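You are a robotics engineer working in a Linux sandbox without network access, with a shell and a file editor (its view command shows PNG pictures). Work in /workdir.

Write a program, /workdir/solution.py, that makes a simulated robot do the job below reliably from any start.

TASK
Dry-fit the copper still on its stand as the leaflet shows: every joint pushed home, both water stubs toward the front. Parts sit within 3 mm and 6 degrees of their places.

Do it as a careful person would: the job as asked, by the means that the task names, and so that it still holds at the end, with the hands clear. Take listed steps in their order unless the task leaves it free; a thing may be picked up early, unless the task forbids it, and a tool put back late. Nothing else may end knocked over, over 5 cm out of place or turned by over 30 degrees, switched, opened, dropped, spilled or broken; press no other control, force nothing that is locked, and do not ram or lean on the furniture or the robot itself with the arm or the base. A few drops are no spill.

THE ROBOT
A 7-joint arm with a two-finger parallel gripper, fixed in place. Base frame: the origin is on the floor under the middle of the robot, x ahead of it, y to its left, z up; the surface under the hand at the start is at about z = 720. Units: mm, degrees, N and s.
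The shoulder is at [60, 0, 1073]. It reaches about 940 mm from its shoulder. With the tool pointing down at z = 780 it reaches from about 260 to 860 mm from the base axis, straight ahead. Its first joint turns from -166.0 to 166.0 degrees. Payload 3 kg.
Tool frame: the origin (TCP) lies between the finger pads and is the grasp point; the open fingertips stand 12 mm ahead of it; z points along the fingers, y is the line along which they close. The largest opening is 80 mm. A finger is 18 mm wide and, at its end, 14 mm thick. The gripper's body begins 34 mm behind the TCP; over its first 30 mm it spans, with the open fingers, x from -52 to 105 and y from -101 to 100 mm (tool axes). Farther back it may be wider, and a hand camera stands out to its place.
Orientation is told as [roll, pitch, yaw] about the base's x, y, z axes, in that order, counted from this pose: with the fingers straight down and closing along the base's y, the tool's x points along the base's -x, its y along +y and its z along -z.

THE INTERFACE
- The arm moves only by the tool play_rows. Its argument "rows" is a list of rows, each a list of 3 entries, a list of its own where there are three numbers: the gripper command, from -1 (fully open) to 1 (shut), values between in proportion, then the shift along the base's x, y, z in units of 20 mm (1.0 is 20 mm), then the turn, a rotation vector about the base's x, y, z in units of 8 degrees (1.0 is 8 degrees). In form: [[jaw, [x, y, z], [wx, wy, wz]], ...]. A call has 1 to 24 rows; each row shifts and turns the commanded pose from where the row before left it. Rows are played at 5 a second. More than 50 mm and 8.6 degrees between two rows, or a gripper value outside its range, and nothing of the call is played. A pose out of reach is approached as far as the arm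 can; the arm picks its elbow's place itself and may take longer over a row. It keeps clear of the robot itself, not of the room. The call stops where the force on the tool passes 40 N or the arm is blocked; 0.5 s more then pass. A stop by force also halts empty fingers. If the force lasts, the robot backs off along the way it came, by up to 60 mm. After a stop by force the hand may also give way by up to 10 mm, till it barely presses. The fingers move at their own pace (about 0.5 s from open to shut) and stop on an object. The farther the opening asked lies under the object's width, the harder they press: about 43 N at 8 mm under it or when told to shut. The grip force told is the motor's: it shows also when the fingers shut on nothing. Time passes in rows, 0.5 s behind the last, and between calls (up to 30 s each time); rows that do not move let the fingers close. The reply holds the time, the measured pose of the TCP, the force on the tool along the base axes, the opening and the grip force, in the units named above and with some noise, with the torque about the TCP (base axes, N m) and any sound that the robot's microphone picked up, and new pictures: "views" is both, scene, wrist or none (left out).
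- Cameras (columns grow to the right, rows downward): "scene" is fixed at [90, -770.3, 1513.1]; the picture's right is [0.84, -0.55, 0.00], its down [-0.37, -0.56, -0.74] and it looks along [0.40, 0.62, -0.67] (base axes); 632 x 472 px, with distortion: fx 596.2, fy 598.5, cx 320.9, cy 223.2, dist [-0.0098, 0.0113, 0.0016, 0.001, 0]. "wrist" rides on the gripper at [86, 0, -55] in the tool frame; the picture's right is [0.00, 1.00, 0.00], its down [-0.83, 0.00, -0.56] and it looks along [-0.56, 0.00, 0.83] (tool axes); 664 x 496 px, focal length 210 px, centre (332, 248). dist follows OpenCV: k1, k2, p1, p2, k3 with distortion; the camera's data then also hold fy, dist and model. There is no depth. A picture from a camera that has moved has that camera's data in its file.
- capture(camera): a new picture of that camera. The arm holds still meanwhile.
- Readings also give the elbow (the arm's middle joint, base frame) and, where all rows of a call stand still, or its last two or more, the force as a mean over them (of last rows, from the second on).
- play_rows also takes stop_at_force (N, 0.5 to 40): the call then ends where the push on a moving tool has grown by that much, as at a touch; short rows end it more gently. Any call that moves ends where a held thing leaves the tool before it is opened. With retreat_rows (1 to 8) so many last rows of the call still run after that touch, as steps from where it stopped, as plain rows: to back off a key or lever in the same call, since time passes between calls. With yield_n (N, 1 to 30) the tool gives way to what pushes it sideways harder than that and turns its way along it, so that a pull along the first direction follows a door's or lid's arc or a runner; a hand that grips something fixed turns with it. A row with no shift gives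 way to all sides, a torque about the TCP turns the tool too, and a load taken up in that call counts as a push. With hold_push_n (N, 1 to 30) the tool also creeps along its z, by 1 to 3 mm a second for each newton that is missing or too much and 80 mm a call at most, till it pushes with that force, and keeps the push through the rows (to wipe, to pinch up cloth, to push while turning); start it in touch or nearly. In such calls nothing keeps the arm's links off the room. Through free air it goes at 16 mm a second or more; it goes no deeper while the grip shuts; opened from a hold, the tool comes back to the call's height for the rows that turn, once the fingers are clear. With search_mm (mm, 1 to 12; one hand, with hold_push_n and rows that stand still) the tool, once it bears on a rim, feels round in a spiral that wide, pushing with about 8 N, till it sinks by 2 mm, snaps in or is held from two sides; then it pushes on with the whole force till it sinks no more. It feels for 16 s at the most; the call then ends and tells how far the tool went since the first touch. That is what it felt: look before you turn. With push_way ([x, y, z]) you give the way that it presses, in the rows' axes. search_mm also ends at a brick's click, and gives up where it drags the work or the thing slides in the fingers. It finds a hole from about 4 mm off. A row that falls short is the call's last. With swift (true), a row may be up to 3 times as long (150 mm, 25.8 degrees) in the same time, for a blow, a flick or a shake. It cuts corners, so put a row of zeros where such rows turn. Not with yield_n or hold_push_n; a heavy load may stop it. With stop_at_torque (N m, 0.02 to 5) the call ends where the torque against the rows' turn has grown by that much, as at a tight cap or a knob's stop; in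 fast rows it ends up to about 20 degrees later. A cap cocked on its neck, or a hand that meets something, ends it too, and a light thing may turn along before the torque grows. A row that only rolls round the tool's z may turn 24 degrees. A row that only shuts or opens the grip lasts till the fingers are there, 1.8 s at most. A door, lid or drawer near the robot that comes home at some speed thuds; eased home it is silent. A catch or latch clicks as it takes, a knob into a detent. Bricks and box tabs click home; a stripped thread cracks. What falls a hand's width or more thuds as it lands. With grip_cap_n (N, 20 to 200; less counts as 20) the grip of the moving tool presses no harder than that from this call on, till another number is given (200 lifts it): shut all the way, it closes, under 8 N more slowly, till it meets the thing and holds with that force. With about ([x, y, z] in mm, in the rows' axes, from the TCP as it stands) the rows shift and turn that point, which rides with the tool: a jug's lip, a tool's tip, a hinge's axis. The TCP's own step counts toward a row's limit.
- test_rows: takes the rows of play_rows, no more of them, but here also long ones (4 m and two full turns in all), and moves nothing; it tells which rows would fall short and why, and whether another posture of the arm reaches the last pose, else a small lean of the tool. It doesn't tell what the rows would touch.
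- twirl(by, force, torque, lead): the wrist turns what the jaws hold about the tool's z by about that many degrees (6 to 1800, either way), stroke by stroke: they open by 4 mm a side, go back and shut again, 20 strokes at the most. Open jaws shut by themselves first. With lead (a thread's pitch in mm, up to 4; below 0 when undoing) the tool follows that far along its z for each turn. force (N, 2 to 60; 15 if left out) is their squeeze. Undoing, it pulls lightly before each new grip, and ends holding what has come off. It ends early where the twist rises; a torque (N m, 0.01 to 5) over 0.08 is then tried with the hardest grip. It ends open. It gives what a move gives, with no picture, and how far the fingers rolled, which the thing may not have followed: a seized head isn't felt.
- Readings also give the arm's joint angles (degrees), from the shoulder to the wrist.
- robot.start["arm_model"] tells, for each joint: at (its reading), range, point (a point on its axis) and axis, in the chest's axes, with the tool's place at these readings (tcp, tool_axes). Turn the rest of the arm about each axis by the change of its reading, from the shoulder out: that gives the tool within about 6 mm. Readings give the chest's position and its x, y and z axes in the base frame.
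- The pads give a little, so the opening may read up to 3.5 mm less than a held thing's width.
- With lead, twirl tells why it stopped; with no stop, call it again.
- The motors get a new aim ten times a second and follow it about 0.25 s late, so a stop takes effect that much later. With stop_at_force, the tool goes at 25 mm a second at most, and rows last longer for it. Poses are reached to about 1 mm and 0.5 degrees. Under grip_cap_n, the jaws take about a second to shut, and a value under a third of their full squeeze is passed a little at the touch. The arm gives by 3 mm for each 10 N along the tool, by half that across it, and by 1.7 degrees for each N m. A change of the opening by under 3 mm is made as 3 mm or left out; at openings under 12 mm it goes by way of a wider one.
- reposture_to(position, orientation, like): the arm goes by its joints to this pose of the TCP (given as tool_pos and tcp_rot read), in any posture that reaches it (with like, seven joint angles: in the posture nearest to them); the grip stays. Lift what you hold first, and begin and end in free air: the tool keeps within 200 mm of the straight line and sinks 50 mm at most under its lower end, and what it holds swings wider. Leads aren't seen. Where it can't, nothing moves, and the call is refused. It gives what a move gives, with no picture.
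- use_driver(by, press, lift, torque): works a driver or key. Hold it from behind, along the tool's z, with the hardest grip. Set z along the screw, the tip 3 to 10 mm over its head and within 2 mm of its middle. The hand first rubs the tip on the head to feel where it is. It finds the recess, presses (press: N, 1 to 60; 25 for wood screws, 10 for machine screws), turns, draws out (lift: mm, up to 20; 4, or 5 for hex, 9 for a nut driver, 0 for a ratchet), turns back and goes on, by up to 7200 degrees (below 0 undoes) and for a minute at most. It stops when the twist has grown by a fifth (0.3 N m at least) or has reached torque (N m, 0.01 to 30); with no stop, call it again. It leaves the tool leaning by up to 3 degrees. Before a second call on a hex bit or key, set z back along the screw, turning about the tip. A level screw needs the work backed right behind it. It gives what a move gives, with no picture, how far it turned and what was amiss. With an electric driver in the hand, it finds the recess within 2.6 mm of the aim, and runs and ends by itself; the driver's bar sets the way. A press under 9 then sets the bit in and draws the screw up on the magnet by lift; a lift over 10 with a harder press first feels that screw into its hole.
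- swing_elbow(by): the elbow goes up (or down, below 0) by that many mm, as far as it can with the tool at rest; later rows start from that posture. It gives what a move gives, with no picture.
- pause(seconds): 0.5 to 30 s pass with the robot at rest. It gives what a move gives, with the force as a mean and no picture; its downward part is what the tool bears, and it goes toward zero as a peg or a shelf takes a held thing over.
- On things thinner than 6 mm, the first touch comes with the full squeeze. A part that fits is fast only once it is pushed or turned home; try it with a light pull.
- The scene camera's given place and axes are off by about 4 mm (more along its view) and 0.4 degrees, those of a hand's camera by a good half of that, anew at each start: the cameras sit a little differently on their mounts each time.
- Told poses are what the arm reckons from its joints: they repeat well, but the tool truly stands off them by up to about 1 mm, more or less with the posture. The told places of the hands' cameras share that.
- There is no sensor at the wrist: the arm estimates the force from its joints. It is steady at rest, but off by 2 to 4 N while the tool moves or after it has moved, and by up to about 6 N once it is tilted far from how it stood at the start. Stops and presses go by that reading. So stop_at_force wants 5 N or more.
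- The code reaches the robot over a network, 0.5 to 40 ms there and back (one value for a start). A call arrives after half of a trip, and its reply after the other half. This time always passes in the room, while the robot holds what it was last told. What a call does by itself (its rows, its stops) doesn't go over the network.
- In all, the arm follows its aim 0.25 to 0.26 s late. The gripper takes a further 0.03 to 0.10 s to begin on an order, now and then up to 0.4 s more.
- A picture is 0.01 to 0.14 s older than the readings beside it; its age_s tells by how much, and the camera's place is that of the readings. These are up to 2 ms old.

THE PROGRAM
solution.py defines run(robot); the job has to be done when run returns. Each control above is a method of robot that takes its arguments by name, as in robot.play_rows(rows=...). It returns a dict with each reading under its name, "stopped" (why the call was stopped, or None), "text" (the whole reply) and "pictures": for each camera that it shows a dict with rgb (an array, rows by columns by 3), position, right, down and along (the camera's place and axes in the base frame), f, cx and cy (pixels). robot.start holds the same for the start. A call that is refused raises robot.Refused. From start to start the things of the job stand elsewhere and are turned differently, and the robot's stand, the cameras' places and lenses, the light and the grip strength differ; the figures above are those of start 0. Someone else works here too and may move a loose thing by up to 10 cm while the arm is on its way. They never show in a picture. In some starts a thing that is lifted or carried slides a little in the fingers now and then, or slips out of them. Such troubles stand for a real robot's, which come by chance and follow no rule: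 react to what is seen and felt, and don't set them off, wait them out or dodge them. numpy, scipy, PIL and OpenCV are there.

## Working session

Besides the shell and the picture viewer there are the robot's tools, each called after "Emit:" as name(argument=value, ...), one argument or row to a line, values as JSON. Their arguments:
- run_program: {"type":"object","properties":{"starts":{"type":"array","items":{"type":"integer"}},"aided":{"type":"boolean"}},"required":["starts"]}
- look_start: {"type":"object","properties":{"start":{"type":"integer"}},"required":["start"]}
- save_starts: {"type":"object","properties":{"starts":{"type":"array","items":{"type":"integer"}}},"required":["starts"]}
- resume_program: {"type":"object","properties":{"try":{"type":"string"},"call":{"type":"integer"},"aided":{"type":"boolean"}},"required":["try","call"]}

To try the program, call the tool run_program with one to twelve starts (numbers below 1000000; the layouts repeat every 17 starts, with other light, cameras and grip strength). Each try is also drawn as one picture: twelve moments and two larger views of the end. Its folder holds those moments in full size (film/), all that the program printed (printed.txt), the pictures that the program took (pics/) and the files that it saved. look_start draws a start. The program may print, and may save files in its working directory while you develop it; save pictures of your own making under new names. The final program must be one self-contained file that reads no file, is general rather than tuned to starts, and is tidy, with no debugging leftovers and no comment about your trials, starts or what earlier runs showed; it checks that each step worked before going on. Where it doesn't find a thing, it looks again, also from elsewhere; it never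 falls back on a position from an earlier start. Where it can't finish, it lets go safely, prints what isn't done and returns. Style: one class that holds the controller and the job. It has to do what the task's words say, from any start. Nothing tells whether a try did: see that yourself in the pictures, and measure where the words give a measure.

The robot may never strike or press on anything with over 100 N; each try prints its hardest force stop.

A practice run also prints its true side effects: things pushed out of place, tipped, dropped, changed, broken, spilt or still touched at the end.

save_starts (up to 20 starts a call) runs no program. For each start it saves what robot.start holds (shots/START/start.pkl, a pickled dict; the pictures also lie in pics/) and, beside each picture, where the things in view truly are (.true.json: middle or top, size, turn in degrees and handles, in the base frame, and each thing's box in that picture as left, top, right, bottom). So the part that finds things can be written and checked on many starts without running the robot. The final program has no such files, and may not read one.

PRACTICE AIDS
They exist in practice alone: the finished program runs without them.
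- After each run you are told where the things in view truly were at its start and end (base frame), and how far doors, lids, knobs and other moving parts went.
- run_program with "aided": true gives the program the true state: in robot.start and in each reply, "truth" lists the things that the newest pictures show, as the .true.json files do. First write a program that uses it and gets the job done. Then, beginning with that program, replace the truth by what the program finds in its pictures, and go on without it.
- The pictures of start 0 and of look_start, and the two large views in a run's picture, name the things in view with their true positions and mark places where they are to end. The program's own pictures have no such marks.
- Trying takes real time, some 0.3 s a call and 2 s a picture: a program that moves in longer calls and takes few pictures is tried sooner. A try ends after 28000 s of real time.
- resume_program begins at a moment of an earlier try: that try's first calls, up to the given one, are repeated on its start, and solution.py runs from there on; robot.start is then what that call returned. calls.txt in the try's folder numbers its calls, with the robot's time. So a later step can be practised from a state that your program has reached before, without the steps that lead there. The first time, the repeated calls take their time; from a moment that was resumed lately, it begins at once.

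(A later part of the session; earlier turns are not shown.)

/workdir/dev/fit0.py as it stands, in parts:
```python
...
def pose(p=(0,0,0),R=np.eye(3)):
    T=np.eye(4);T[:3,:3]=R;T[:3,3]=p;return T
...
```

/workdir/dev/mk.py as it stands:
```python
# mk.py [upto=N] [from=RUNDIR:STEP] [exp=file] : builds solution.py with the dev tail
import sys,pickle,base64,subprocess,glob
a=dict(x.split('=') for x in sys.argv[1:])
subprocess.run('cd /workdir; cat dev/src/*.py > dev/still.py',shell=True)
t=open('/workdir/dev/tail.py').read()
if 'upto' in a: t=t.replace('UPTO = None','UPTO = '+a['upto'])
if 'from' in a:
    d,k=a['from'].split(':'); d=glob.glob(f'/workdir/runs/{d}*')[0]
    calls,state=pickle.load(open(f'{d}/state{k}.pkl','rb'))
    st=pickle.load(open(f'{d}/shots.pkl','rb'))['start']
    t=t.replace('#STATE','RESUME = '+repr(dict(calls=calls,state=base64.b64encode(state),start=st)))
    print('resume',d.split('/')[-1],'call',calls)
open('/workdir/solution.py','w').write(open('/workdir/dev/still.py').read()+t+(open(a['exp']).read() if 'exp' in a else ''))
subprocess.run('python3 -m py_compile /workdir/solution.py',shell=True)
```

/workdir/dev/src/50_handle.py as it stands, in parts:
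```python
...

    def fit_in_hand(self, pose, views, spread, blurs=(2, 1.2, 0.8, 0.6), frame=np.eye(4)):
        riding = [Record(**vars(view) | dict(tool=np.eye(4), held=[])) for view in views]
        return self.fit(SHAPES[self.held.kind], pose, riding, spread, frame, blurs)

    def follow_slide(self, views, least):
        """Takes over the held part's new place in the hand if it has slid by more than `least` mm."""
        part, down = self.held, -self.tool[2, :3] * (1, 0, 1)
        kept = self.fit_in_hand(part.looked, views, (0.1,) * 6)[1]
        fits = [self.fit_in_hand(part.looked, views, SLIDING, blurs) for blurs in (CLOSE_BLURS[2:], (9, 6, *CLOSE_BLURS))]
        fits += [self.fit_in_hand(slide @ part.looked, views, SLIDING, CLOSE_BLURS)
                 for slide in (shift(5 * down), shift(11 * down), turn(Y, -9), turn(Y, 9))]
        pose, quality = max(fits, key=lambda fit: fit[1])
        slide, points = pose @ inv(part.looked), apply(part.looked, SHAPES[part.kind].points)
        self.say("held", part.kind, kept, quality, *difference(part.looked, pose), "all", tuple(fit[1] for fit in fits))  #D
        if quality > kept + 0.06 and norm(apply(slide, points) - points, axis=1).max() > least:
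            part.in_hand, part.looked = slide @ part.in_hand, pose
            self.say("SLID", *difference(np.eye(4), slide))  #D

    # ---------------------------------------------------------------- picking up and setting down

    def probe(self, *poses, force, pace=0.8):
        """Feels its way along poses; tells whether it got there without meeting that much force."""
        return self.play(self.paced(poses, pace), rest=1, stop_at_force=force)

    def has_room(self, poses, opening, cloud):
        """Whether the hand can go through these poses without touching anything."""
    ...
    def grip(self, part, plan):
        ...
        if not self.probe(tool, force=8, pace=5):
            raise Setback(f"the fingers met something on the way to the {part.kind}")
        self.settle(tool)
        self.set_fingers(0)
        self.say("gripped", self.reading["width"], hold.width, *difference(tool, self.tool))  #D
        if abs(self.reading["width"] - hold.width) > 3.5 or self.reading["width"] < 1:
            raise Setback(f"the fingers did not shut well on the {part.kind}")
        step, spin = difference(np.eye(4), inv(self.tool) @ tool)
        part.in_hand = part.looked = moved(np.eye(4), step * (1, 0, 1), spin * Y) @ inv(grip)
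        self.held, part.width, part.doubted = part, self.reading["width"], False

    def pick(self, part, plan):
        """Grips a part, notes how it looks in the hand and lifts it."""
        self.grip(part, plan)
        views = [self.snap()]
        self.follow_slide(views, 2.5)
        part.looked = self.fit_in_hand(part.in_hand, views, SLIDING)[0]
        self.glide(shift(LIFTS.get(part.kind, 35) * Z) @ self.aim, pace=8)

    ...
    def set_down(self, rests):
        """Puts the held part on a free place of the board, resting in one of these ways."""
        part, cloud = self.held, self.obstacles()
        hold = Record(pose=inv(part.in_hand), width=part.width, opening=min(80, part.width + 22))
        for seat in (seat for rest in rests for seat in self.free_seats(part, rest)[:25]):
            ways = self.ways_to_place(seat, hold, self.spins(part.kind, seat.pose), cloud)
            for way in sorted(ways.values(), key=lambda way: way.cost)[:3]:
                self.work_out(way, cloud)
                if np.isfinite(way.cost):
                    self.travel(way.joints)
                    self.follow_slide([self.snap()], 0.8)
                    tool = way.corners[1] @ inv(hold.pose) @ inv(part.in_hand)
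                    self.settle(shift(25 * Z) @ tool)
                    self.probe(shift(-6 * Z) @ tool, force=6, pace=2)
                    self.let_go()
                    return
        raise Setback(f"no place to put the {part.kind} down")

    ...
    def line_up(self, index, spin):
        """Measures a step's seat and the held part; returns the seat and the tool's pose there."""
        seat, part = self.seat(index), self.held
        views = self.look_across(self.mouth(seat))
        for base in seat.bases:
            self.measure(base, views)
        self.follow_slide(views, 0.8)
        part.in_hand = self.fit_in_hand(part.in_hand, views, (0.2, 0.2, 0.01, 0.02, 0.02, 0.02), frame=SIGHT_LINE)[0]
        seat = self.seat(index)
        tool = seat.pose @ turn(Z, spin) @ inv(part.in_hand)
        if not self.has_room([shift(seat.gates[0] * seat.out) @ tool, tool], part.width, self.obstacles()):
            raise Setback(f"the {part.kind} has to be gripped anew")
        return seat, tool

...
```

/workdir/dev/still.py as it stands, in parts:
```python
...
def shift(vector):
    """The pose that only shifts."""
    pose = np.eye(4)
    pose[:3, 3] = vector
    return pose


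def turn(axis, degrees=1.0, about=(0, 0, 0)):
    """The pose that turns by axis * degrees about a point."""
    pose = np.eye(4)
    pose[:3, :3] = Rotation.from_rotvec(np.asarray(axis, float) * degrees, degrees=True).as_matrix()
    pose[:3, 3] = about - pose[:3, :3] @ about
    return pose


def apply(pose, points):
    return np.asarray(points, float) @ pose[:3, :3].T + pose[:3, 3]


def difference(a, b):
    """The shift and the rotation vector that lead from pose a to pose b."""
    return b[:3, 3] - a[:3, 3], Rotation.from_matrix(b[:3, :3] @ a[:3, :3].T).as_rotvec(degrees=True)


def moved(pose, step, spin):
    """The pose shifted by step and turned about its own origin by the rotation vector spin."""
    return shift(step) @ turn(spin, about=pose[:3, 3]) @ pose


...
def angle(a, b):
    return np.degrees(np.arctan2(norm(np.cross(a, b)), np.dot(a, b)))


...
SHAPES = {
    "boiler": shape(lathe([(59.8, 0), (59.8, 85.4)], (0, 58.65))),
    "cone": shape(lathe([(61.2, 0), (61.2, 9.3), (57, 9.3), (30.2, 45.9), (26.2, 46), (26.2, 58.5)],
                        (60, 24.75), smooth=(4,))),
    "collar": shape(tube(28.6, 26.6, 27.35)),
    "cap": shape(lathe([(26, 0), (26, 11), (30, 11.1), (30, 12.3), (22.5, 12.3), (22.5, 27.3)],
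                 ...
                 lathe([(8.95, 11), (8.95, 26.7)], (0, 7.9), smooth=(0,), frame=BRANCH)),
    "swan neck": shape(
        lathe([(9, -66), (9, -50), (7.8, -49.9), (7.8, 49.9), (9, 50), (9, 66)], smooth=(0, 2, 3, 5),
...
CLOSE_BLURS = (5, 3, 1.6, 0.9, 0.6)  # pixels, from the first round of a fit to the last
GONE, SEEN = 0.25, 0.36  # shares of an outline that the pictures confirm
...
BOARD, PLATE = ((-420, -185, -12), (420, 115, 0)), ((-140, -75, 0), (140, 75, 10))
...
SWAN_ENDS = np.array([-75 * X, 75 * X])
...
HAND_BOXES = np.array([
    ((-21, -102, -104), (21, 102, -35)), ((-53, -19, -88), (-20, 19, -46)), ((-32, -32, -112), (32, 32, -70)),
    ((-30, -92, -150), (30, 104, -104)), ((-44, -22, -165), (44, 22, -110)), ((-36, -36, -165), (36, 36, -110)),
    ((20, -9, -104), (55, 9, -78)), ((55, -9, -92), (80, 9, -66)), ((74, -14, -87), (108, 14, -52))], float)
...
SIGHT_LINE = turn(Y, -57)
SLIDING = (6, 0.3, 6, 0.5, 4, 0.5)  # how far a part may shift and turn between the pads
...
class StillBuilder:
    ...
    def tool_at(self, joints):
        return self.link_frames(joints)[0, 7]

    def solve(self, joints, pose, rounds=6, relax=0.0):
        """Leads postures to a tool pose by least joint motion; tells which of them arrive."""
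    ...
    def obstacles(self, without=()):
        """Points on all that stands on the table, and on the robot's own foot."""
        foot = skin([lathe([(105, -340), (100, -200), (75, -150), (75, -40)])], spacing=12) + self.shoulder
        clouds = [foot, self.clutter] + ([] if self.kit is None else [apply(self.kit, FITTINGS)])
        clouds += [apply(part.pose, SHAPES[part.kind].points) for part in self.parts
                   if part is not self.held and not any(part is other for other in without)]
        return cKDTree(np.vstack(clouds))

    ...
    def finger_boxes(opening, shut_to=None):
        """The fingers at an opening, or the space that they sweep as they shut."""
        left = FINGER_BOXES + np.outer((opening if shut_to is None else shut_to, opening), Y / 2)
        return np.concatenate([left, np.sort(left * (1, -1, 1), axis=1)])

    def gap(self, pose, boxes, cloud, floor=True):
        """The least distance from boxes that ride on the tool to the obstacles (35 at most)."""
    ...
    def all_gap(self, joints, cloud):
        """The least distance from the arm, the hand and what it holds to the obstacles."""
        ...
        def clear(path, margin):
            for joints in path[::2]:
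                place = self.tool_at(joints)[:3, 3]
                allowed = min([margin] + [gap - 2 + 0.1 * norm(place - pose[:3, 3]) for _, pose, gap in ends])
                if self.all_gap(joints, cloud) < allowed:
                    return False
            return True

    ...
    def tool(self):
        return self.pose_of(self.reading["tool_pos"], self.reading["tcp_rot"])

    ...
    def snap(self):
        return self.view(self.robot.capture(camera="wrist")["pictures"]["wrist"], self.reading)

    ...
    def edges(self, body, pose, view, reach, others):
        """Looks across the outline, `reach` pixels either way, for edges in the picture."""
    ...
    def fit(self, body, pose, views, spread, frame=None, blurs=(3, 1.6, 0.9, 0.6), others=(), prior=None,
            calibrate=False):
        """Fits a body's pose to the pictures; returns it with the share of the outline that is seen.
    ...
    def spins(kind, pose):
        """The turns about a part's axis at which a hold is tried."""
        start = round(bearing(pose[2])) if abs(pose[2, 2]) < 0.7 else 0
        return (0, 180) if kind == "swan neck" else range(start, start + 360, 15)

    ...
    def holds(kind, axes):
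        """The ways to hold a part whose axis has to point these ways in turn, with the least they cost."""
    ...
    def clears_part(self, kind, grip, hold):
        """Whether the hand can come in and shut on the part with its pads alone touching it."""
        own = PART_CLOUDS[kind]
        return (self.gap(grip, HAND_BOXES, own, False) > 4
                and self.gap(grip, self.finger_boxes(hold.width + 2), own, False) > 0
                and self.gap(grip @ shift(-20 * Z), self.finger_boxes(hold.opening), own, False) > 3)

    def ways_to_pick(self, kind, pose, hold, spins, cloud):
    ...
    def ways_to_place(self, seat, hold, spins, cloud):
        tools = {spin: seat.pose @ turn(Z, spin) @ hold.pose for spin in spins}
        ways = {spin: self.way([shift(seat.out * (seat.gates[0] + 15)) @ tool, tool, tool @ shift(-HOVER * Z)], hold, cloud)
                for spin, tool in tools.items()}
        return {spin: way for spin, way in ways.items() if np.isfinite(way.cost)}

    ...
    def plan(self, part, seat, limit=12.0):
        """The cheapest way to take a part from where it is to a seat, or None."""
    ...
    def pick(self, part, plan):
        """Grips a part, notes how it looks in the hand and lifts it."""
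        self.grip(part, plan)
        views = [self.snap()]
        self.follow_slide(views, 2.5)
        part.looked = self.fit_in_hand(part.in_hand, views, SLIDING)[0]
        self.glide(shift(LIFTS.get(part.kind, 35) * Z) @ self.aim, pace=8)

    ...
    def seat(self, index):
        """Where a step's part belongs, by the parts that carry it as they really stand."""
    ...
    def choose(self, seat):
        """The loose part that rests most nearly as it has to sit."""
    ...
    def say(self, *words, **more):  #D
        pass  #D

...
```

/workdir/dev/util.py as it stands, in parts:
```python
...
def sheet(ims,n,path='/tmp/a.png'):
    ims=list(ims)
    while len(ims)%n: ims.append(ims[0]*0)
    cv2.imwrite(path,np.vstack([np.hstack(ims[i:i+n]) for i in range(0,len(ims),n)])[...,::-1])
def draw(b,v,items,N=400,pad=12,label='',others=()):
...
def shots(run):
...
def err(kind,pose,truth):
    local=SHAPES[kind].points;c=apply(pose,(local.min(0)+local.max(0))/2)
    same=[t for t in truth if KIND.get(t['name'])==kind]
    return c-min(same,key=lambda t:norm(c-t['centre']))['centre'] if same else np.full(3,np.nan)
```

```bash
cd /workdir; cat > /tmp/t4.py <<'E'
import sys; sys.path.insert(0,'/workdir/dev')
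from util import *
b,at,S=shots('018_start117')
at(136); seat=b.seat(13); part=b.choose(seat); pl=b.plan(part,seat)
g=pl.pick.joints; cloud=b.obstacles()
print(g, apply(inv(b.kit),b.tool_at(g)[:3,3]), b.kit[:3,:3].T@b.tool_at(g)[:3,0], b.all_gap(g,cloud), b.all_gap(b.joints,cloud))
for j in (b.joints,g):
    T=b.tool_at(j); o=[]
    for h in range(0,400,30):
        (q,),(ok,)=b.solve(j,shift(h*Z)@T,12); o.append((round(b.all_gap(q,cloud)),int(ok)))
    print(o)
b,at,S=shots('018_start103')
at(99); seat=b.seat(8); part=b.choose(seat); print(apply(inv(b.kit),part.pose[:3,3]), b.kit[:3,:3].T@part.pose[:3,:3])
cloud=b.obstacles(without=[part])
for hold in b.holds('tee',(part.pose[:3,2],seat.pose[:3,2])):
    sp=b.spins('tee',part.pose)
    pl=b.ways_to_place(seat,hold,sp,cloud)
    pk=b.ways_to_pick('tee',part.pose,hold,sp,cloud) if pl else {}
    if pl and pk: print(hold.pose[:3,3],hold.pose[:3,2],list(pk),list(pl))
print('any picks')
for hold in b.holds('tee',(part.pose[:3,2],)):
    pk=b.ways_to_pick('tee',part.pose,hold,sp,cloud)
    if pk: print(hold.pose[:3,3],hold.pose[:3,2],{k:round(w.cost,1) for k,w in pk.items()})
E
python3 /tmp/t4.py 2>&1 | cut -c1-220 | head -50
```

```text
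[ 48.55  14.73 -19.53 149.53  16.68  17.23  31.86] [  89.36 -151.37   77.3 ] [-0.89 -0.45  0.  ] 18.909158426967625 28.789041500011013
[(29, 1), (35, 1), (35, 1), (35, 1), (35, 1), (35, 1), (35, 1), (35, 1), (35, 1), (35, 1), (35, 1), (35, 1), (35, 1), (35, 1)]
[(19, 1), (9, 1), (10, 1), (18, 1), (18, 1), (22, 1), (35, 1), (35, 1), (35, 1), (35, 1), (35, 1), (35, 1), (35, 1), (35, 1)]
[192.95  98.38  11.8 ] [[ 0.75 -0.35 -0.55]
 [-0.5   0.24 -0.83]
 [ 0.43  0.9   0.01]]
any picks
```

```bash
cd /workdir; cat > /tmp/t4.py <<'E'
import sys; sys.path.insert(0,'/workdir/dev')
from util import *
b,at,S=shots('018_start103')
ims=[]
for i in (20,93,99,177):
    at(i); im=np.zeros((400,620,3),np.uint8)
    P=lambda p:(int(310+p[0]/2),int(250-p[1]/2))
    for p in apply(inv(b.kit),b.clutter): cv2.circle(im,P(p),1,(255,255,0) if p[2]<40 else (120,120,255),-1)
    for q in b.parts:
        for p in apply(inv(b.kit)@q.pose,SHAPES[q.kind].points[::4]): cv2.circle(im,P(p),0,(255,120,60),-1)
    cv2.rectangle(im,P(BOARD[0]),P(BOARD[1]),(0,255,0)); ims.append(im); print(len(b.clutter))
sheet(ims,2)
at(99); seat=b.seat(8); part=b.choose(seat); cloud=b.obstacles(without=[part])
for hold in b.holds('tee',(part.pose[:3,2],)):
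    if abs(hold.pose[2,2])<.01 and hold.cost>.7:
        for s in b.spins('tee',part.pose):
            T=part.pose@turn(Z,s)@hold.pose
            if T[2,2]<-.99: print(hold.pose[:3,3],s,[round(b.gap(T,x,cloud),1) for x in (HAND_BOXES,b.finger_boxes(hold.opening))],b.clears_part('tee',turn(Z,s)@hold.pose,hold))
E
python3 /tmp/t4.py 2>&1 | cut -c1-220 | head -50
```

```text
3550
3604
4541
7458
[-8.  0. 33.] 245 [np.float64(35.0), np.float64(-5.8)] False
[-8.  0.  9.] 245 [np.float64(19.3), np.float64(-6.0)] True
[-8.  0.  5.] 245 [np.float64(15.5), np.float64(-5.9)] True
[-4.  0. 52.] 245 [np.float64(18.4), np.float64(-3.9)] True
[-8.  0. 52.] 245 [np.float64(18.4), np.float64(-2.1)] True
[-4.  0. 56.] 245 [np.float64(14.6), np.float64(-3.9)] True
[-8.  0. 56.] 245 [np.float64(14.6), np.float64(-2.1)] True
[ 8.  0. 33.] 65 [np.float64(-1.5), np.float64(-5.8)] False
[8. 0. 9.] 65 [np.float64(9.4), np.float64(-6.0)] True
[8. 0. 5.] 65 [np.float64(12.7), np.float64(-5.9)] True
[ 4.  0. 52.] 65 [np.float64(-1.5), np.float64(-3.9)] True
[ 8.  0. 52.] 65 [np.float64(-1.5), np.float64(-2.1)] True
[ 4.  0. 56.] 65 [np.float64(-1.5), np.float64(-3.9)] True
[ 8.  0. 56.] 65 [np.float64(-1.5), np.float64(-2.1)] True
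```

View /tmp/a.png

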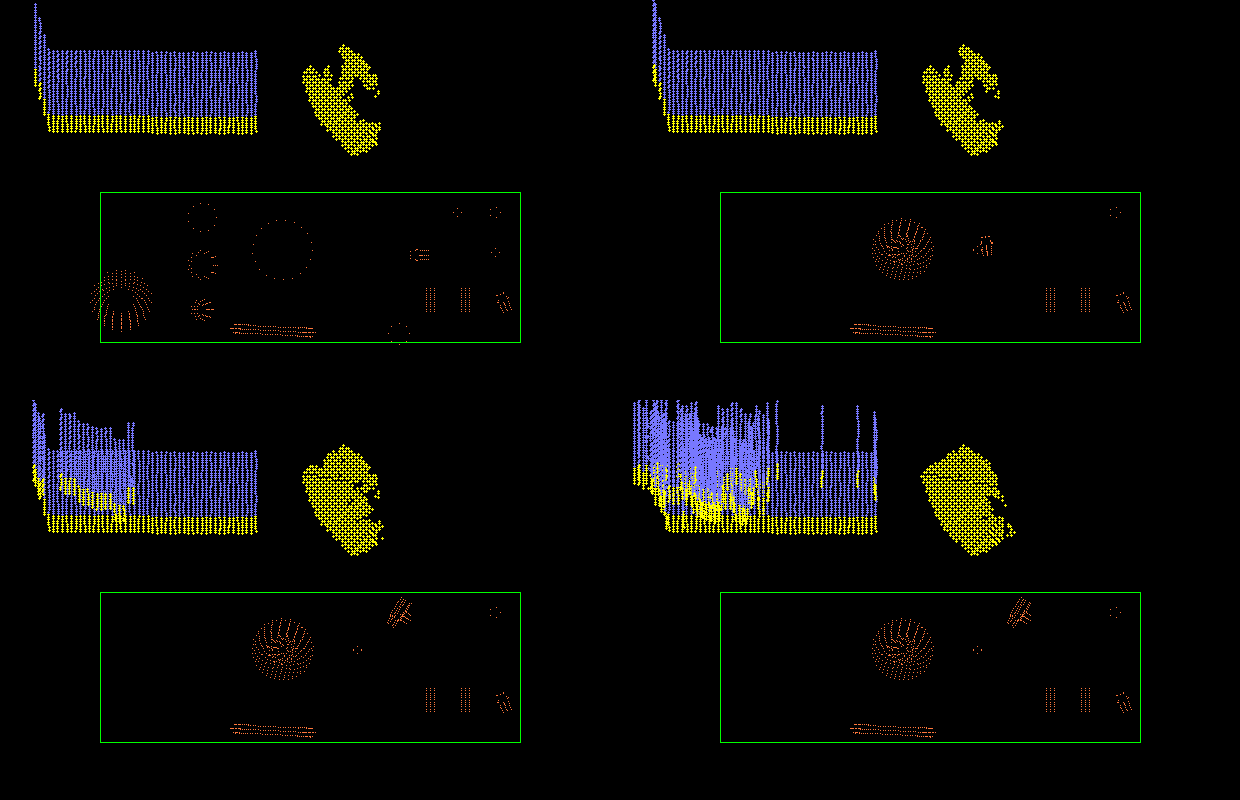

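```bash
cd /workdir; cat > dev/hops.py <<'E'
import sys,glob,re
for d in sorted(glob.glob(f'/workdir/runs/{sys.argv[1]}*')):
    o=[];cur=None
    for l in open(d+'/log.txt'):
        m=re.search(r'\] plan ([a-z ]+) ',l)
        if m: cur=[m.group(1).replace('water ','').replace('condenser ','').replace('vapour ','').replace(' tube','').replace(' neck','').replace('lower ','l').replace('upper ','u').replace(' stub',''),0,0]; o.append(cur)
        if cur and (' enter ' in l or ' plug ' in l or ' levelled ' in l): cur[1]+=1
        if cur and ' push 22' in l: cur[2]+=1
    base={'jacket':2,'utee':2,'swan':2}
    print(d.split('start')[-1],' '.join(f"{n}:{k}"+'!'*p for n,k,p in o if k>base.get(n,1) or p))
E
python3 dev/hops.py 018; grep -h "held " runs/018*/log.txt | grep -v STOP | grep -v SETBACK | sed 's/.*\] held //; s/swan neck/swan/' | awk '{k=$1; n[k]++; a[k]+=$2; b[k]+=$3; if(!(k in m)||$2<m[k])m[k]=$2} END{for(k in n) printf "%s n%d kept %.2f best %.2f min %.2f\n",k,n[k],a[k]/n[k],b[k]/n[k],m[k]}'
```

```text
102 ustub:2
103 
104 jacket:2!
105 jacket:4 swan:4
108 column:3
109 jacket:3
114 ustub:3 swan:8!
117 ltee:2 utee:4
column n16 kept 0.62 best 0.66 min 0.50
tee n42 kept 0.70 best 0.78 min 0.24
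pipe n16 kept 0.72 best 0.73 min 0.54
cap n16 kept 0.64 best 0.65 min 0.55
stub n45 kept 0.61 best 0.70 min 0.37
reducer n16 kept 0.73 best 0.75 min 0.63
cone n16 kept 0.56 best 0.57 min 0.47
swan n12 kept 0.67 best 0.71 min 0.57
jacket n12 kept 0.70 best 0.76 min 0.52
collar n16 kept 0.59 best 0.61 min 0.51
boiler n16 kept 0.59 best 0.62 min 0.47
```

```bash
cd /workdir; cat > /tmp/t1.py <<'E'
import sys; sys.path.insert(0,'/workdir/dev')
from util import *
ims=[]
for run,i in (('018_start105',125),('018_start114',112)):
    b,at,S=shots(run)
    v=at(i); P0=b.held.in_hand.copy(); v1=at(i+1); P1=b.held.in_hand
    print(err('swan neck',v.tool@P0,S[i]['truth']),err('swan neck',v.tool@P1,S[i]['truth']),err('swan neck',v1.tool@P0,S[i+1]['truth']),err('swan neck',v1.tool@P1,S[i+1]['truth']),[ (t['tilt'],t['yaw']) for t in S[i]['truth']+S[i+1]['truth'] if t['name']=='swan neck'], angle((v.tool@P0)[:3,2],Z), v.tool[:3,:3].round(2).tolist())
    r=lambda v:Record(**vars(v)|dict(tool=np.eye(4),held=[]))
    for vv,P in ((v,P0),(v,P1),(v1,P0)):
        ims.append(draw(b,r(vv),[(SHAPES['swan neck'],P)],N=600,pad=20))
sheet(ims,3)
E
python3 /tmp/t1.py;  sed 's/  */ /g' runs/018_start114/log.txt | awk -F'[][ ]' '($2>=545 && $2<=620) || $2=="STOP"' | cut -c1-170 | head -30
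```

```text
[ 0.05 -0.41 -0.37] [ 0.47 -1.73  1.77] [ 0.18  0.21 -1.01] [0.1  1.77 1.01] [(5, 103.0), (0, -90.0)] 5.193722287094859 [[-0.21, 0.97, -0.1], [0.88, 0.23, 0.41], [0.43, -0.0, -0.9]]
[547 828s 1066r v110] gripped 15.50 15.60 [ 0.12 -0.06 -0.14] [ 0.12 0.03 -0.22] F [-2. -1. -1.]
[548 828s 1067r v111] held swan neck 0.70 0.72 [0.52 0.03 0.97] [ 0.13 1.78 -0.32] all [0.71 0.71 0.71 0.71 0.63 0.72] F [-2. -1. -1.]
[556 840s 1081r v113] measure stub 0.00 [0. 0. 0.] [0. 0. 0.] | est-true [ 0.39 -0.07 -0.43] yaw -97.0/-15 tilt 0/0.3 F [-0. -2. -3.]
[556 840s 1081r v113] measure pipe 0.92 [-0. 0. -0.49] [ 0.04 -0.2 0. ] | est-true [-0.4 -0.47 -0.69] yaw -106.0/-90 tilt 0/0.1 F [-0. -2. -3.]
[556 840s 1081r v113] held swan neck 0.69 0.78 [-0.76 -0.01 -2.13] [-0.26 0.48 0.15] all [0.74 0.78 0.78 0.78 0.78 0.78] F [-0. -2. -3.]
[556 840s 1081r v113] SLID [-0.94 -0.08 -2.24] [-0.26 0.48 0.15] F [-0. -2. -3.]
[558 844s 1087r v113] enter 13 [-0.68 -0.43 0. ] 9.41 [ 0.03 -0.53] F [-1. -1. 2.]
[563 849s 1109r v113] levelled [0. 0.] [0.54 0.67 3.6 ] [ 0.29 -0.02 -0. ] False F [-1. -3. 7.]
[568 855s 1128r v113] levelled [-0.5 0.87] [-0.41 -0.74 3.7 ] [ 0.89 -0.19 0.09] True F [-1. -1. -2.]
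[573 861s 1146r v113] levelled [-0.5 -0.87] [0.29 0.48 3.5 ] [-0.01 -0.11 -0.15] False F [-2. -2. 5.]
[578 867s 1160r v113] levelled [0.5 0.87] [ 0.49 -0.94 3.2 ] [ 1.29 -0.02 0.3 ] True F [-3. -1. 0.]
[583 873s 1173r v113] levelled [ 0.5 -0.87] [-0.21 -0.02 3.1 ] [ 1.29 0.07 -0.05] True F [-1. -1. -1.]
[588 878s 1185r v113] levelled [-1. 0.] [0.44 0.37 2.8 ] [0.29 0.16 0.2 ] False F [-2. -1. 4.]
[591 882s 1195r v113] levelled [1. 0.] [0.34 0.27 2.8 ] [ 0.49 -0.02 0.2 ] False F [-3. -1. 4.]
[593 887s 1205r v113] push 12 4.60 True F [-2. -1. -1.]
[594 891s 1217r v113] push 22 -2.20 True F [-2. -2. 1.]
[601 897s 1225r v115] measure stub 0.50 [0.08 2.45 1.04] [-0. -0.01 -0. ] | est-true [0.47 2.39 0.61] yaw -92.0/-15 tilt 0/0.3 F [-0. -1. -2.]
[601 897s 1225r v115] measure pipe 0.37 [0. 0. 0.46] [0.75 0.2 0. ] | est-true [ 0.08 -2.26 -0.24] yaw -106.0/-90 tilt 0/0.7 F [-0. -1. -2.]
[601 897s 1225r v115] inspect swan neck [0.78 0.76 0.64 0.71] [ 0.9 -2.47 -1.35] [ 0.89 0.27 -179.95] | est-true [-0.12 -0.09 0.31] yaw 90.0/90 tilt 0/0.6 F [-0. -1. -2.]
[601 897s 1225r v115] === checkpoint 14 F [-0. -1. -2.]Traceback (most recent call last):
  File "/tmp/t1.py", line 6, in <module>
    v=at(i); P0=b.held.in_hand.copy(); v1=at(i+1); P1=b.held.in_hand
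                                                      ^^^^^^^^^^^^^^
AttributeError: 'NoneType' object has no attribute 'in_hand'
```

View /tmp/a.png

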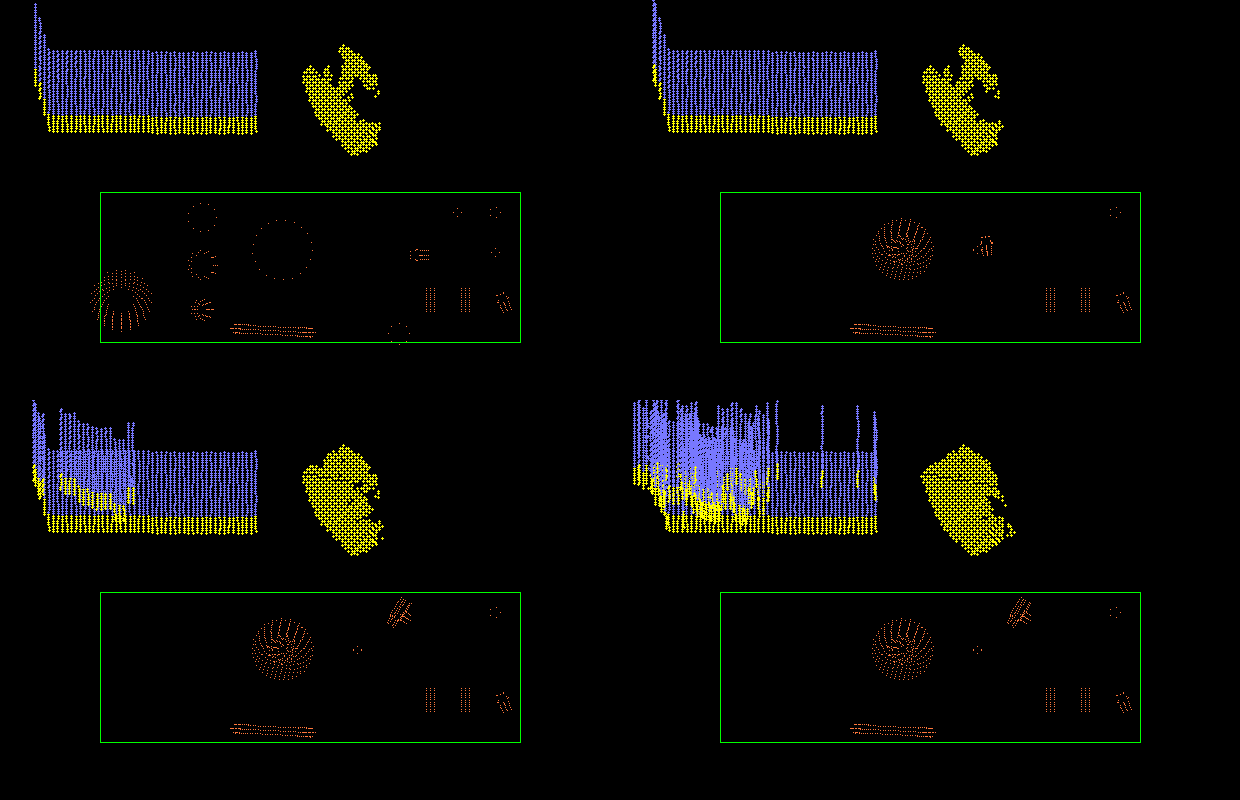

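```bash
cd /workdir; cat > /tmp/t1.py <<'E'
import sys; sys.path.insert(0,'/workdir/dev')
from util import *
ims=[]
b,at,S=shots('018_start117')
v=at(123); P0=b.held.in_hand.copy()
for i in (123,124,125,126,127):
    v=at(i)
    print(i,S[i]['call'],b.held and b.held.kind,err('tee',v.tool@P0,S[i]['truth']),S[i]['reading']['width'])
    r=lambda v:Record(**vars(v)|dict(tool=np.eye(4),held=[]))
    if b.held: ims.append(draw(b,r(v),[(SHAPES['tee'],P0)],N=420,pad=40))
sheet(ims,3)
E
python3 /tmp/t1.py;  sed 's/  */ /g' runs/018_start117/log.txt | awk -F'[][ ]' '($2>=580 && $2<=625) || $2=="STOP"' | cut -c1-150 | head -30
```

```text
[583 936s 1226r v123] measure pipe 0.86 [ 0. -0. -0.16] [-0.27 0.17 -0. ] | est-true [-0.5 0.29 -0.7 ] yaw 129.0/-45 tilt 0/0.2 F [-0. -1. -3.]
[583 936s 1226r v123] measure tee 0.59 [0.76 0.71 0.36] [-0.78 1.05 -0.15] | est-true [-0.6 0.17 -0.82] yaw -135.0/-134 tilt 179/178.9 F [-0. -1. -3.]
[583 936s 1226r v123] inspect water jacket [0.8 0.76 0.68 0.76] [ 0.16 -0.64 -0.11] [ 0.33 -0.06 15.11] | est-true [-0.41 0.29 -1.04] yaw -30.0/-30 ti
[583 936s 1226r v123] === checkpoint 11 F [-0. -1. -3.]
[583 936s 1238r v123] plan upper tee 3.26 [-7.25 0. 55.38] [ 0.91 0. -0.42] 0 F [-0. -1. -3.]
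[593 963s 1251r v125] measure tee 0.64 [-0.05 0.08 -0.15] [ 7.07 -7.98 0.11] | est-true [ 0.06 0.21 -0.76] yaw 42.0/41 tilt 91/90.2 F [-0. -1. -2.]
[598 969s 1257r v125] gripped 17.80 17.90 [ 0.07 -0.22 0.17] [ 0.04 -0.26 0.04] F [-0. -1. -0.]
[599 969s 1258r v126] held tee 0.24 0.66 [3.39 0.95 2.38] [-0.73 -1.81 0.54] all [0.36 0.66 0.66 0.66 0.65 0.66] F [-0. -1. -0.]
[599 969s 1258r v126] SLID [4.37 0.12 0.91] [-0.73 -1.81 0.54] F [-0. -1. -0.]
[608 985s 1277r v128] measure pipe 0.62 [-0. 0. 0.14] [0.08 0.03 0. ] | est-true [-0.43 0.1 -0.55] yaw 129.0/-45 tilt 0/0.1 F [-1. -2. -2.]
[608 985s 1277r v128] measure jacket 0.00 [0. 0. 0.] [0. 0. 0.] | est-true [-0.41 0.29 -1.04] yaw -30.0/-30 tilt 1/0.2 F [-1. -2. -2.]
[608 985s 1277r v128] held tee 0.67 0.69 [0.26 0.02 0. ] [-0.51 1.06 -0.07] all [0.69 0.69 0.69 0.34 0.69 0.69] F [-1. -2. -2.]
[610 989s 1280r v128] enter 94.10 [0. 0. 0.] 89.66 [0.31 0.46] F [-2. -2. -3.]
[614 996s 1296r v128] enter 19 [-0.08 -1.09 0. ] 19.31 [0.35 0.53] F [-1. -2. 1.]
[619 1002s 1307r v128] enter 19 [ 0.52 -1.44 0. ] 19.13 [0.28 0.04] F [ 0. -2. -2.]
[625 1008s 1323r v128] enter 19 [-0.69 -1.44 0. ] 13.46 [0.2 0.42] F [-1. -2. -2.]Traceback (most recent call last):
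  File "/tmp/t1.py", line 5, in <module>
    v=at(123); P0=b.held.in_hand.copy()
                  ^^^^^^^^^^^^^^
AttributeError: 'NoneType' object has no attribute 'in_hand'
```

```bash
cd /workdir; python3 - <<'E'
import re
p='dev/src/50_handle.py'; s=open(p).read()
a=s.index('    def fit_in_hand('); b=s.index('    # ---------------------------------------------------------------- picking up')
s=s[:a]+'''    def fit_in_hand(self, pose, views, spread, blurs=(2, 1.2, 0.8, 0.6), frame=np.eye(4)):
        """Fits the held part in the tool's frame; tells the share and the number of outline points that are seen."""
        body = SHAPES[self.held.kind]
        riding = [Record(**vars(view) | dict(tool=np.eye(4), held=[])) for view in views]
        pose, quality = self.fit(body, pose, riding, spread, frame, blurs)
        found = self.edges(body, pose, riding[0], 2, ())
        return Record(pose=pose, quality=quality, count=quality * len(found.points) if found else 0)

    def follow_slide(self, views):
        """Takes over the held part's new place in the hand, if it no longer looks as it did."""
        part, down = self.held, -self.tool[2, :3] * (1, 0, 1)
        kept = self.fit_in_hand(part.look.pose, views, (0.1,) * 6)
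        self.say("held", part.kind, part.look.quality, kept.quality)  #D
        if kept.quality > 0.8 * part.look.quality:
            return
        slides = (np.eye(4), shift(5 * down), shift(11 * down), shift(-5 * down), turn(Y, -9), turn(Y, 9))
        fits = [self.fit_in_hand(slide @ part.look.pose, views, SLIDING, blurs)
                for slide, blurs in product(slides, (CLOSE_BLURS[2:], (8, *CLOSE_BLURS)))]
        best = max(fits, key=lambda fit: fit.count * (1 - norm(difference(kept.pose, fit.pose)) / 120))
        if best.count > 1.2 * kept.count and best.quality > SEEN:
            slide = best.pose @ inv(part.look.pose)
            part.in_hand, part.look = slide @ part.in_hand, best
            self.say("SLID", best.quality, *difference(np.eye(4), slide))  #D

'''+s[b:]
s=s.replace('''        part.in_hand = part.looked = moved(np.eye(4), step * (1, 0, 1), spin * Y) @ inv(grip)
''','''        part.in_hand = moved(np.eye(4), step * (1, 0, 1), spin * Y) @ inv(grip)
        part.look = Record(pose=part.in_hand, quality=0.55)
''')
s=s.replace('''        self.follow_slide(views, 2.5)
        part.looked = self.fit_in_hand(part.in_hand, views, SLIDING)[0]
''','''        self.follow_slide(views)
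        part.look = self.fit_in_hand(part.in_hand, views, (0.5, 0.3, 0.5, 0.5, 0.5, 0.5))
''')
s=s.replace('self.follow_slide([self.snap()], 0.8)','self.follow_slide([self.snap()])').replace('self.follow_slide(views, 0.8)','self.follow_slide(views)')
s=s.replace('frame=SIGHT_LINE)[0]','frame=SIGHT_LINE).pose')
open(p,'w').write(s)
E
python3 dev/mk.py
cat > dev/ev_slide.py <<'E'
import sys; sys.path.insert(0,'/workdir/dev')
from util import *
import collections
res=collections.defaultdict(list); rng=np.random.default_rng(0)
for run in sys.argv[1:]:
    b,at,S=shots(run); log=[]
    b.say=lambda *w,**k: log.append(w)
    held=[pickle.loads(s['state'])['held'] for s in S]
    for i in range(1,len(S)-2):
        if not(held[i] and not held[i-1] and held[i+1] and held[i+2]): continue
        v0=at(i); P0=b.held.in_hand.copy(); k=b.held.kind
        b.held.look=Record(pose=P0,quality=.55); log.clear(); b.follow_slide([v0])
        if len(log)>1: print(run,i,k,'at grip',log)
        P0=b.held.in_hand.copy(); look=b.fit_in_hand(P0,[v0],(0.5,0.3,0.5,0.5,0.5,0.5))
        V=[at(i+1),at(i+2)]; down=-b.tool[2,:3]*(1,0,1); down/=norm(down)+1e-9
        pts=SHAPES[k].points; foot=np.array([(0,0,pts[:,2].max() if (b.tool@P0)[2,2]<-.5 else 0)]) if k!='swan neck' else SWAN_ENDS
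        a=rng.uniform(0,6.3); r=np.array([np.cos(a),0,np.sin(a)])
        for name,sl in (('0',np.eye(4)),('g2',shift(2*down)),('g4',shift(4*down)),('g8',shift(8*down)),('r3',shift(3*r)),('t5',turn(Y,5*np.sign(r[0])))):
            b.held.in_hand=inv(sl)@P0; b.held.look=Record(pose=inv(sl)@look.pose,quality=look.quality); log.clear()
            b.follow_slide(V)
            if name=='0' and len(log)>1: print(run,i,k,'FALSE',log)
            b.held.in_hand=b.fit_in_hand(b.held.in_hand,V,(0.2,0.2,0.01,0.02,0.02,0.02),frame=SIGHT_LINE).pose
            e=apply(inv(P0)@b.held.in_hand,foot)-foot
            res[k,name].append((norm(e[:,:2],axis=1).max(),abs(e[:,2]).max(),log[0][3]/log[0][2]))
for k in SHAPES:
    print(k,*[f"{n}: {np.median(x[:,0]):.1f}/{x[:,0].max():.1f} z{x[:,1].max():.1f} q{x[:,2].min() if n=='0' else x[:,2].max():.2f}|" for n in ('0','g2','g4','g8','r3','t5') for x in [np.array(res[k,n])] if len(x)])
E
(python3 dev/ev_slide.py 018_start102 018_start104 018_start105 > /tmp/o1 2>&1 & python3 dev/ev_slide.py 018_start109 018_start114 018_start117 >/tmp/o2 2>&1; wait); cat /tmp/o1 /tmp/o2 | cut -c1-220
```

```text
018_start102 117 tee at grip [('held', 'tee', 0.55, np.float64(0.34706846616839687)), ('SLID', np.float64(0.6859720667769097), array([ 1.12, -0.19,  0.7 ]), array([ 0.85,  0.79, -0.03]))]
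018_start105 97 stub at grip [('held', 'stub', 0.55, np.float64(0.37074797423159184)), ('SLID', np.float64(0.6954546075134301), array([ 0.78,  0.14, -1.68]), array([-0.05,  1.17, -0.  ]))]
018_start105 97 stub FALSE [('held', 'stub', np.float64(0.6954436009793337), np.float64(0.5182075427469385)), ('SLID', np.float64(0.6455715362672386), array([ 1.51, -0.04, -0.5 ]), array([ 0.05, -0.66,  0.1 ]))]
boiler 0: 0.9/1.0 z0.6 q1.01| g2: 1.0/1.1 z0.6 q0.66| g4: 1.0/1.1 z0.6 q0.61| g8: 1.0/1.1 z0.6 q0.60| r3: 1.0/1.1 z0.6 q0.67| t5: 1.0/1.1 z0.6 q0.37|
cone 0: 0.2/0.2 z0.3 q0.95| g2: 0.8/0.9 z0.5 q0.96| g4: 0.2/0.8 z0.4 q0.45| g8: 0.2/0.8 z0.4 q0.35| r3: 0.2/0.8 z0.4 q0.53| t5: 0.2/0.8 z0.4 q0.50|
collar 0: 0.2/0.2 z0.3 q0.86| g2: 0.9/0.9 z0.7 q0.85| g4: 0.2/0.4 z0.1 q0.37| g8: 0.2/0.4 z0.1 q0.35| r3: 0.2/0.5 z0.1 q0.53| t5: 0.2/0.4 z0.1 q0.58|
cap 0: 0.1/0.3 z0.4 q0.98| g2: 0.7/0.8 z1.2 q0.82| g4: 0.4/0.4 z0.6 q0.27| g8: 0.4/0.4 z0.6 q0.28| r3: 0.4/0.4 z0.6 q0.55| t5: 0.4/0.4 z0.6 q0.54|
column 0: 0.2/0.3 z0.4 q1.13| g2: 0.8/0.8 z0.9 q1.02| g4: 0.3/0.7 z0.4 q0.53| g8: 0.3/0.7 z0.4 q0.49| r3: 0.3/0.7 z0.4 q0.64| t5: 0.3/0.7 z0.4 q0.44|
reducer 0: 0.1/0.1 z0.1 q1.05| g2: 0.1/0.7 z0.9 q0.83| g4: 0.1/0.1 z0.3 q0.45| g8: 0.1/0.1 z0.3 q0.36| r3: 0.1/0.1 z0.3 q0.75| t5: 0.1/0.1 z0.3 q0.56|
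stub 0: 0.2/0.3 z1.5 q0.75| g2: 0.6/1.0 z1.8 q0.55| g4: 0.6/1.0 z4.4 q0.48| g8: 0.7/1.6 z8.0 q0.39| r3: 0.6/0.9 z1.7 q0.64| t5: 0.6/0.9 z1.7 q0.67|
pipe 0: 0.1/0.1 z0.1 q0.84| g2: 0.1/0.2 z0.6 q0.79| g4: 0.2/0.2 z0.6 q0.78| g8: 0.2/0.2 z0.6 q0.75| r3: 0.2/0.2 z0.6 q0.73| t5: 0.2/5.5 z0.5 q0.56|
jacket 0: 0.2/0.3 z0.4 q1.02| g2: 0.7/0.7 z1.8 q0.91| g4: 0.7/0.8 z0.6 q0.75| g8: 0.7/0.9 z0.6 q0.75| r3: 0.7/0.7 z0.6 q0.75| t5: 0.7/0.7 z0.6 q0.49|
tee 0: 0.1/0.4 z0.1 q0.94| g2: 0.4/0.8 z2.0 q1.08| g4: 0.4/7.2 z3.9 q0.89| g8: 0.5/7.3 z0.7 q0.73| r3: 0.6/7.5 z4.7 q0.81| t5: 0.8/7.7 z2.3 q0.74|
swan neck 0: 0.1/0.3 z0.1 q0.88| g2: 1.0/1.2 z2.2 q0.99| g4: 0.3/0.7 z3.9 q0.82| g8: 0.7/0.8 z2.8 q0.54| r3: 0.3/0.6 z2.9 q0.92| t5: 0.6/0.7 z1.5 q0.66|
018_start109 106 stub at grip [('held', 'stub', 0.55, np.float64(0.41798682416778055)), ('SLID', np.float64(0.6425212270701987), array([ 0.93, -0.04, -1.32]), array([-0.  ,  1.1 , -0.05]))]
018_start114 99 stub FALSE [('held', 'stub', np.float64(0.7183413480359256), np.float64(0.5369208134731174)), ('SLID', np.float64(0.7022934253154014), array([ 2.06, -0.07, -1.14]), array([0.  , 0.91, 0.19]))]
018_start117 96 tee FALSE [('held', 'tee', np.float64(0.6730988430471487), np.float64(0.4962814952950252)), ('SLID', np.float64(0.6212628891905607), array([-0.1 ,  0.01,  0.01]), array([ 1.03, -1.42, -0.03]))]
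018_start117 111 stub at grip [('held', 'stub', 0.55, np.float64(0.42924375129532144)), ('SLID', np.float64(0.6791367291214786), array([ 0.25, -0.15, -1.07]), array([ 0.05,  1.17, -0.04]))]
018_start117 125 tee at grip [('held', 'tee', 0.55, np.float64(0.24075519623551522)), ('SLID', np.float64(0.6605332206416308), array([4.43, 0.16, 0.85]), array([-0.67, -2.16,  0.51]))]
018_start117 132 stub at grip [('held', 'stub', 0.55, np.float64(0.40375626296217915)), ('SLID', np.float64(0.7373360870716293), array([ 0.1 , -0.2 , -0.92]), array([-0.02,  1.11, -0.35]))]
boiler 0: 0.9/1.0 z0.7 q1.00| g2: 1.1/1.1 z1.0 q0.68| g4: 1.1/1.1 z1.0 q0.59| g8: 1.1/1.1 z1.0 q0.55| r3: 1.1/1.1 z1.0 q0.69| t5: 1.1/1.1 z1.0 q0.38|
cone 0: 0.2/0.3 z0.4 q0.95| g2: 0.4/0.4 z0.2 q0.74| g4: 0.4/0.7 z0.3 q0.50| g8: 0.4/0.5 z0.2 q0.41| r3: 0.4/0.6 z0.3 q0.58| t5: 0.4/0.5 z0.2 q0.57|
collar 0: 0.1/0.2 z0.2 q0.80| g2: 0.2/0.7 z1.1 q0.88| g4: 0.2/0.2 z0.2 q0.40| g8: 0.2/0.2 z0.2 q0.37| r3: 0.2/0.2 z0.2 q0.59| t5: 0.2/0.2 z0.2 q0.57|
cap 0: 0.1/0.2 z0.2 q0.74| g2: 0.2/0.4 z0.1 q0.80| g4: 0.2/0.4 z0.1 q0.28| g8: 0.2/0.4 z0.1 q0.23| r3: 0.2/0.2 z0.1 q0.48| t5: 0.2/0.4 z0.1 q0.57|
column 0: 0.1/0.1 z0.2 q0.92| g2: 0.8/0.8 z0.7 q0.95| g4: 0.3/0.4 z0.7 q0.49| g8: 0.3/0.4 z0.7 q0.48| r3: 0.3/1.5 z2.0 q0.81| t5: 0.3/0.4 z0.7 q0.53|
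reducer 0: 0.1/0.2 z0.1 q1.03| g2: 0.2/0.7 z0.9 q0.84| g4: 0.1/0.2 z0.3 q0.48| g8: 0.1/0.2 z0.3 q0.39| r3: 0.2/2.5 z1.6 q0.80| t5: 0.1/0.2 z0.3 q0.71|
stub 0: 0.1/1.3 z1.7 q0.75| g2: 0.5/1.3 z1.7 q0.73| g4: 0.5/1.4 z1.8 q0.53| g8: 0.5/1.3 z1.8 q0.45| r3: 0.5/1.3 z1.8 q0.65| t5: 0.5/1.3 z1.8 q0.74|
pipe 0: 0.1/0.1 z0.2 q0.80| g2: 0.6/0.9 z0.8 q0.72| g4: 0.5/0.9 z0.8 q0.72| g8: 0.6/0.9 z0.8 q0.68| r3: 0.5/0.9 z0.8 q0.71| t5: 0.5/0.9 z0.7 q0.48|
jacket 0: 0.2/0.4 z0.1 q1.05| g2: 0.6/1.0 z2.0 q0.93| g4: 0.3/1.2 z4.3 q0.82| g8: 0.9/1.2 z1.8 q0.76| r3: 0.4/1.0 z3.0 q0.93| t5: 0.8/1.1 z1.7 q0.53|
tee 0: 0.1/1.1 z0.4 q0.74| g2: 0.5/2.1 z2.0 q0.96| g4: 0.9/8.1 z1.6 q0.72| g8: 1.3/8.0 z2.0 q0.46| r3: 1.0/8.8 z1.8 q0.76| t5: 1.9/12.8 z1.9 q0.85|
swan neck 0: 0.1/0.1 z0.1 q0.90| g2: 0.1/0.2 z2.1 q1.02| g4: 0.2/0.3 z4.1 q0.97| g8: 1.2/2.2 z2.8 q0.52| r3: 1.2/2.2 z2.7 q0.62| t5: 2.3/2.9 z6.6 q0.83|
```

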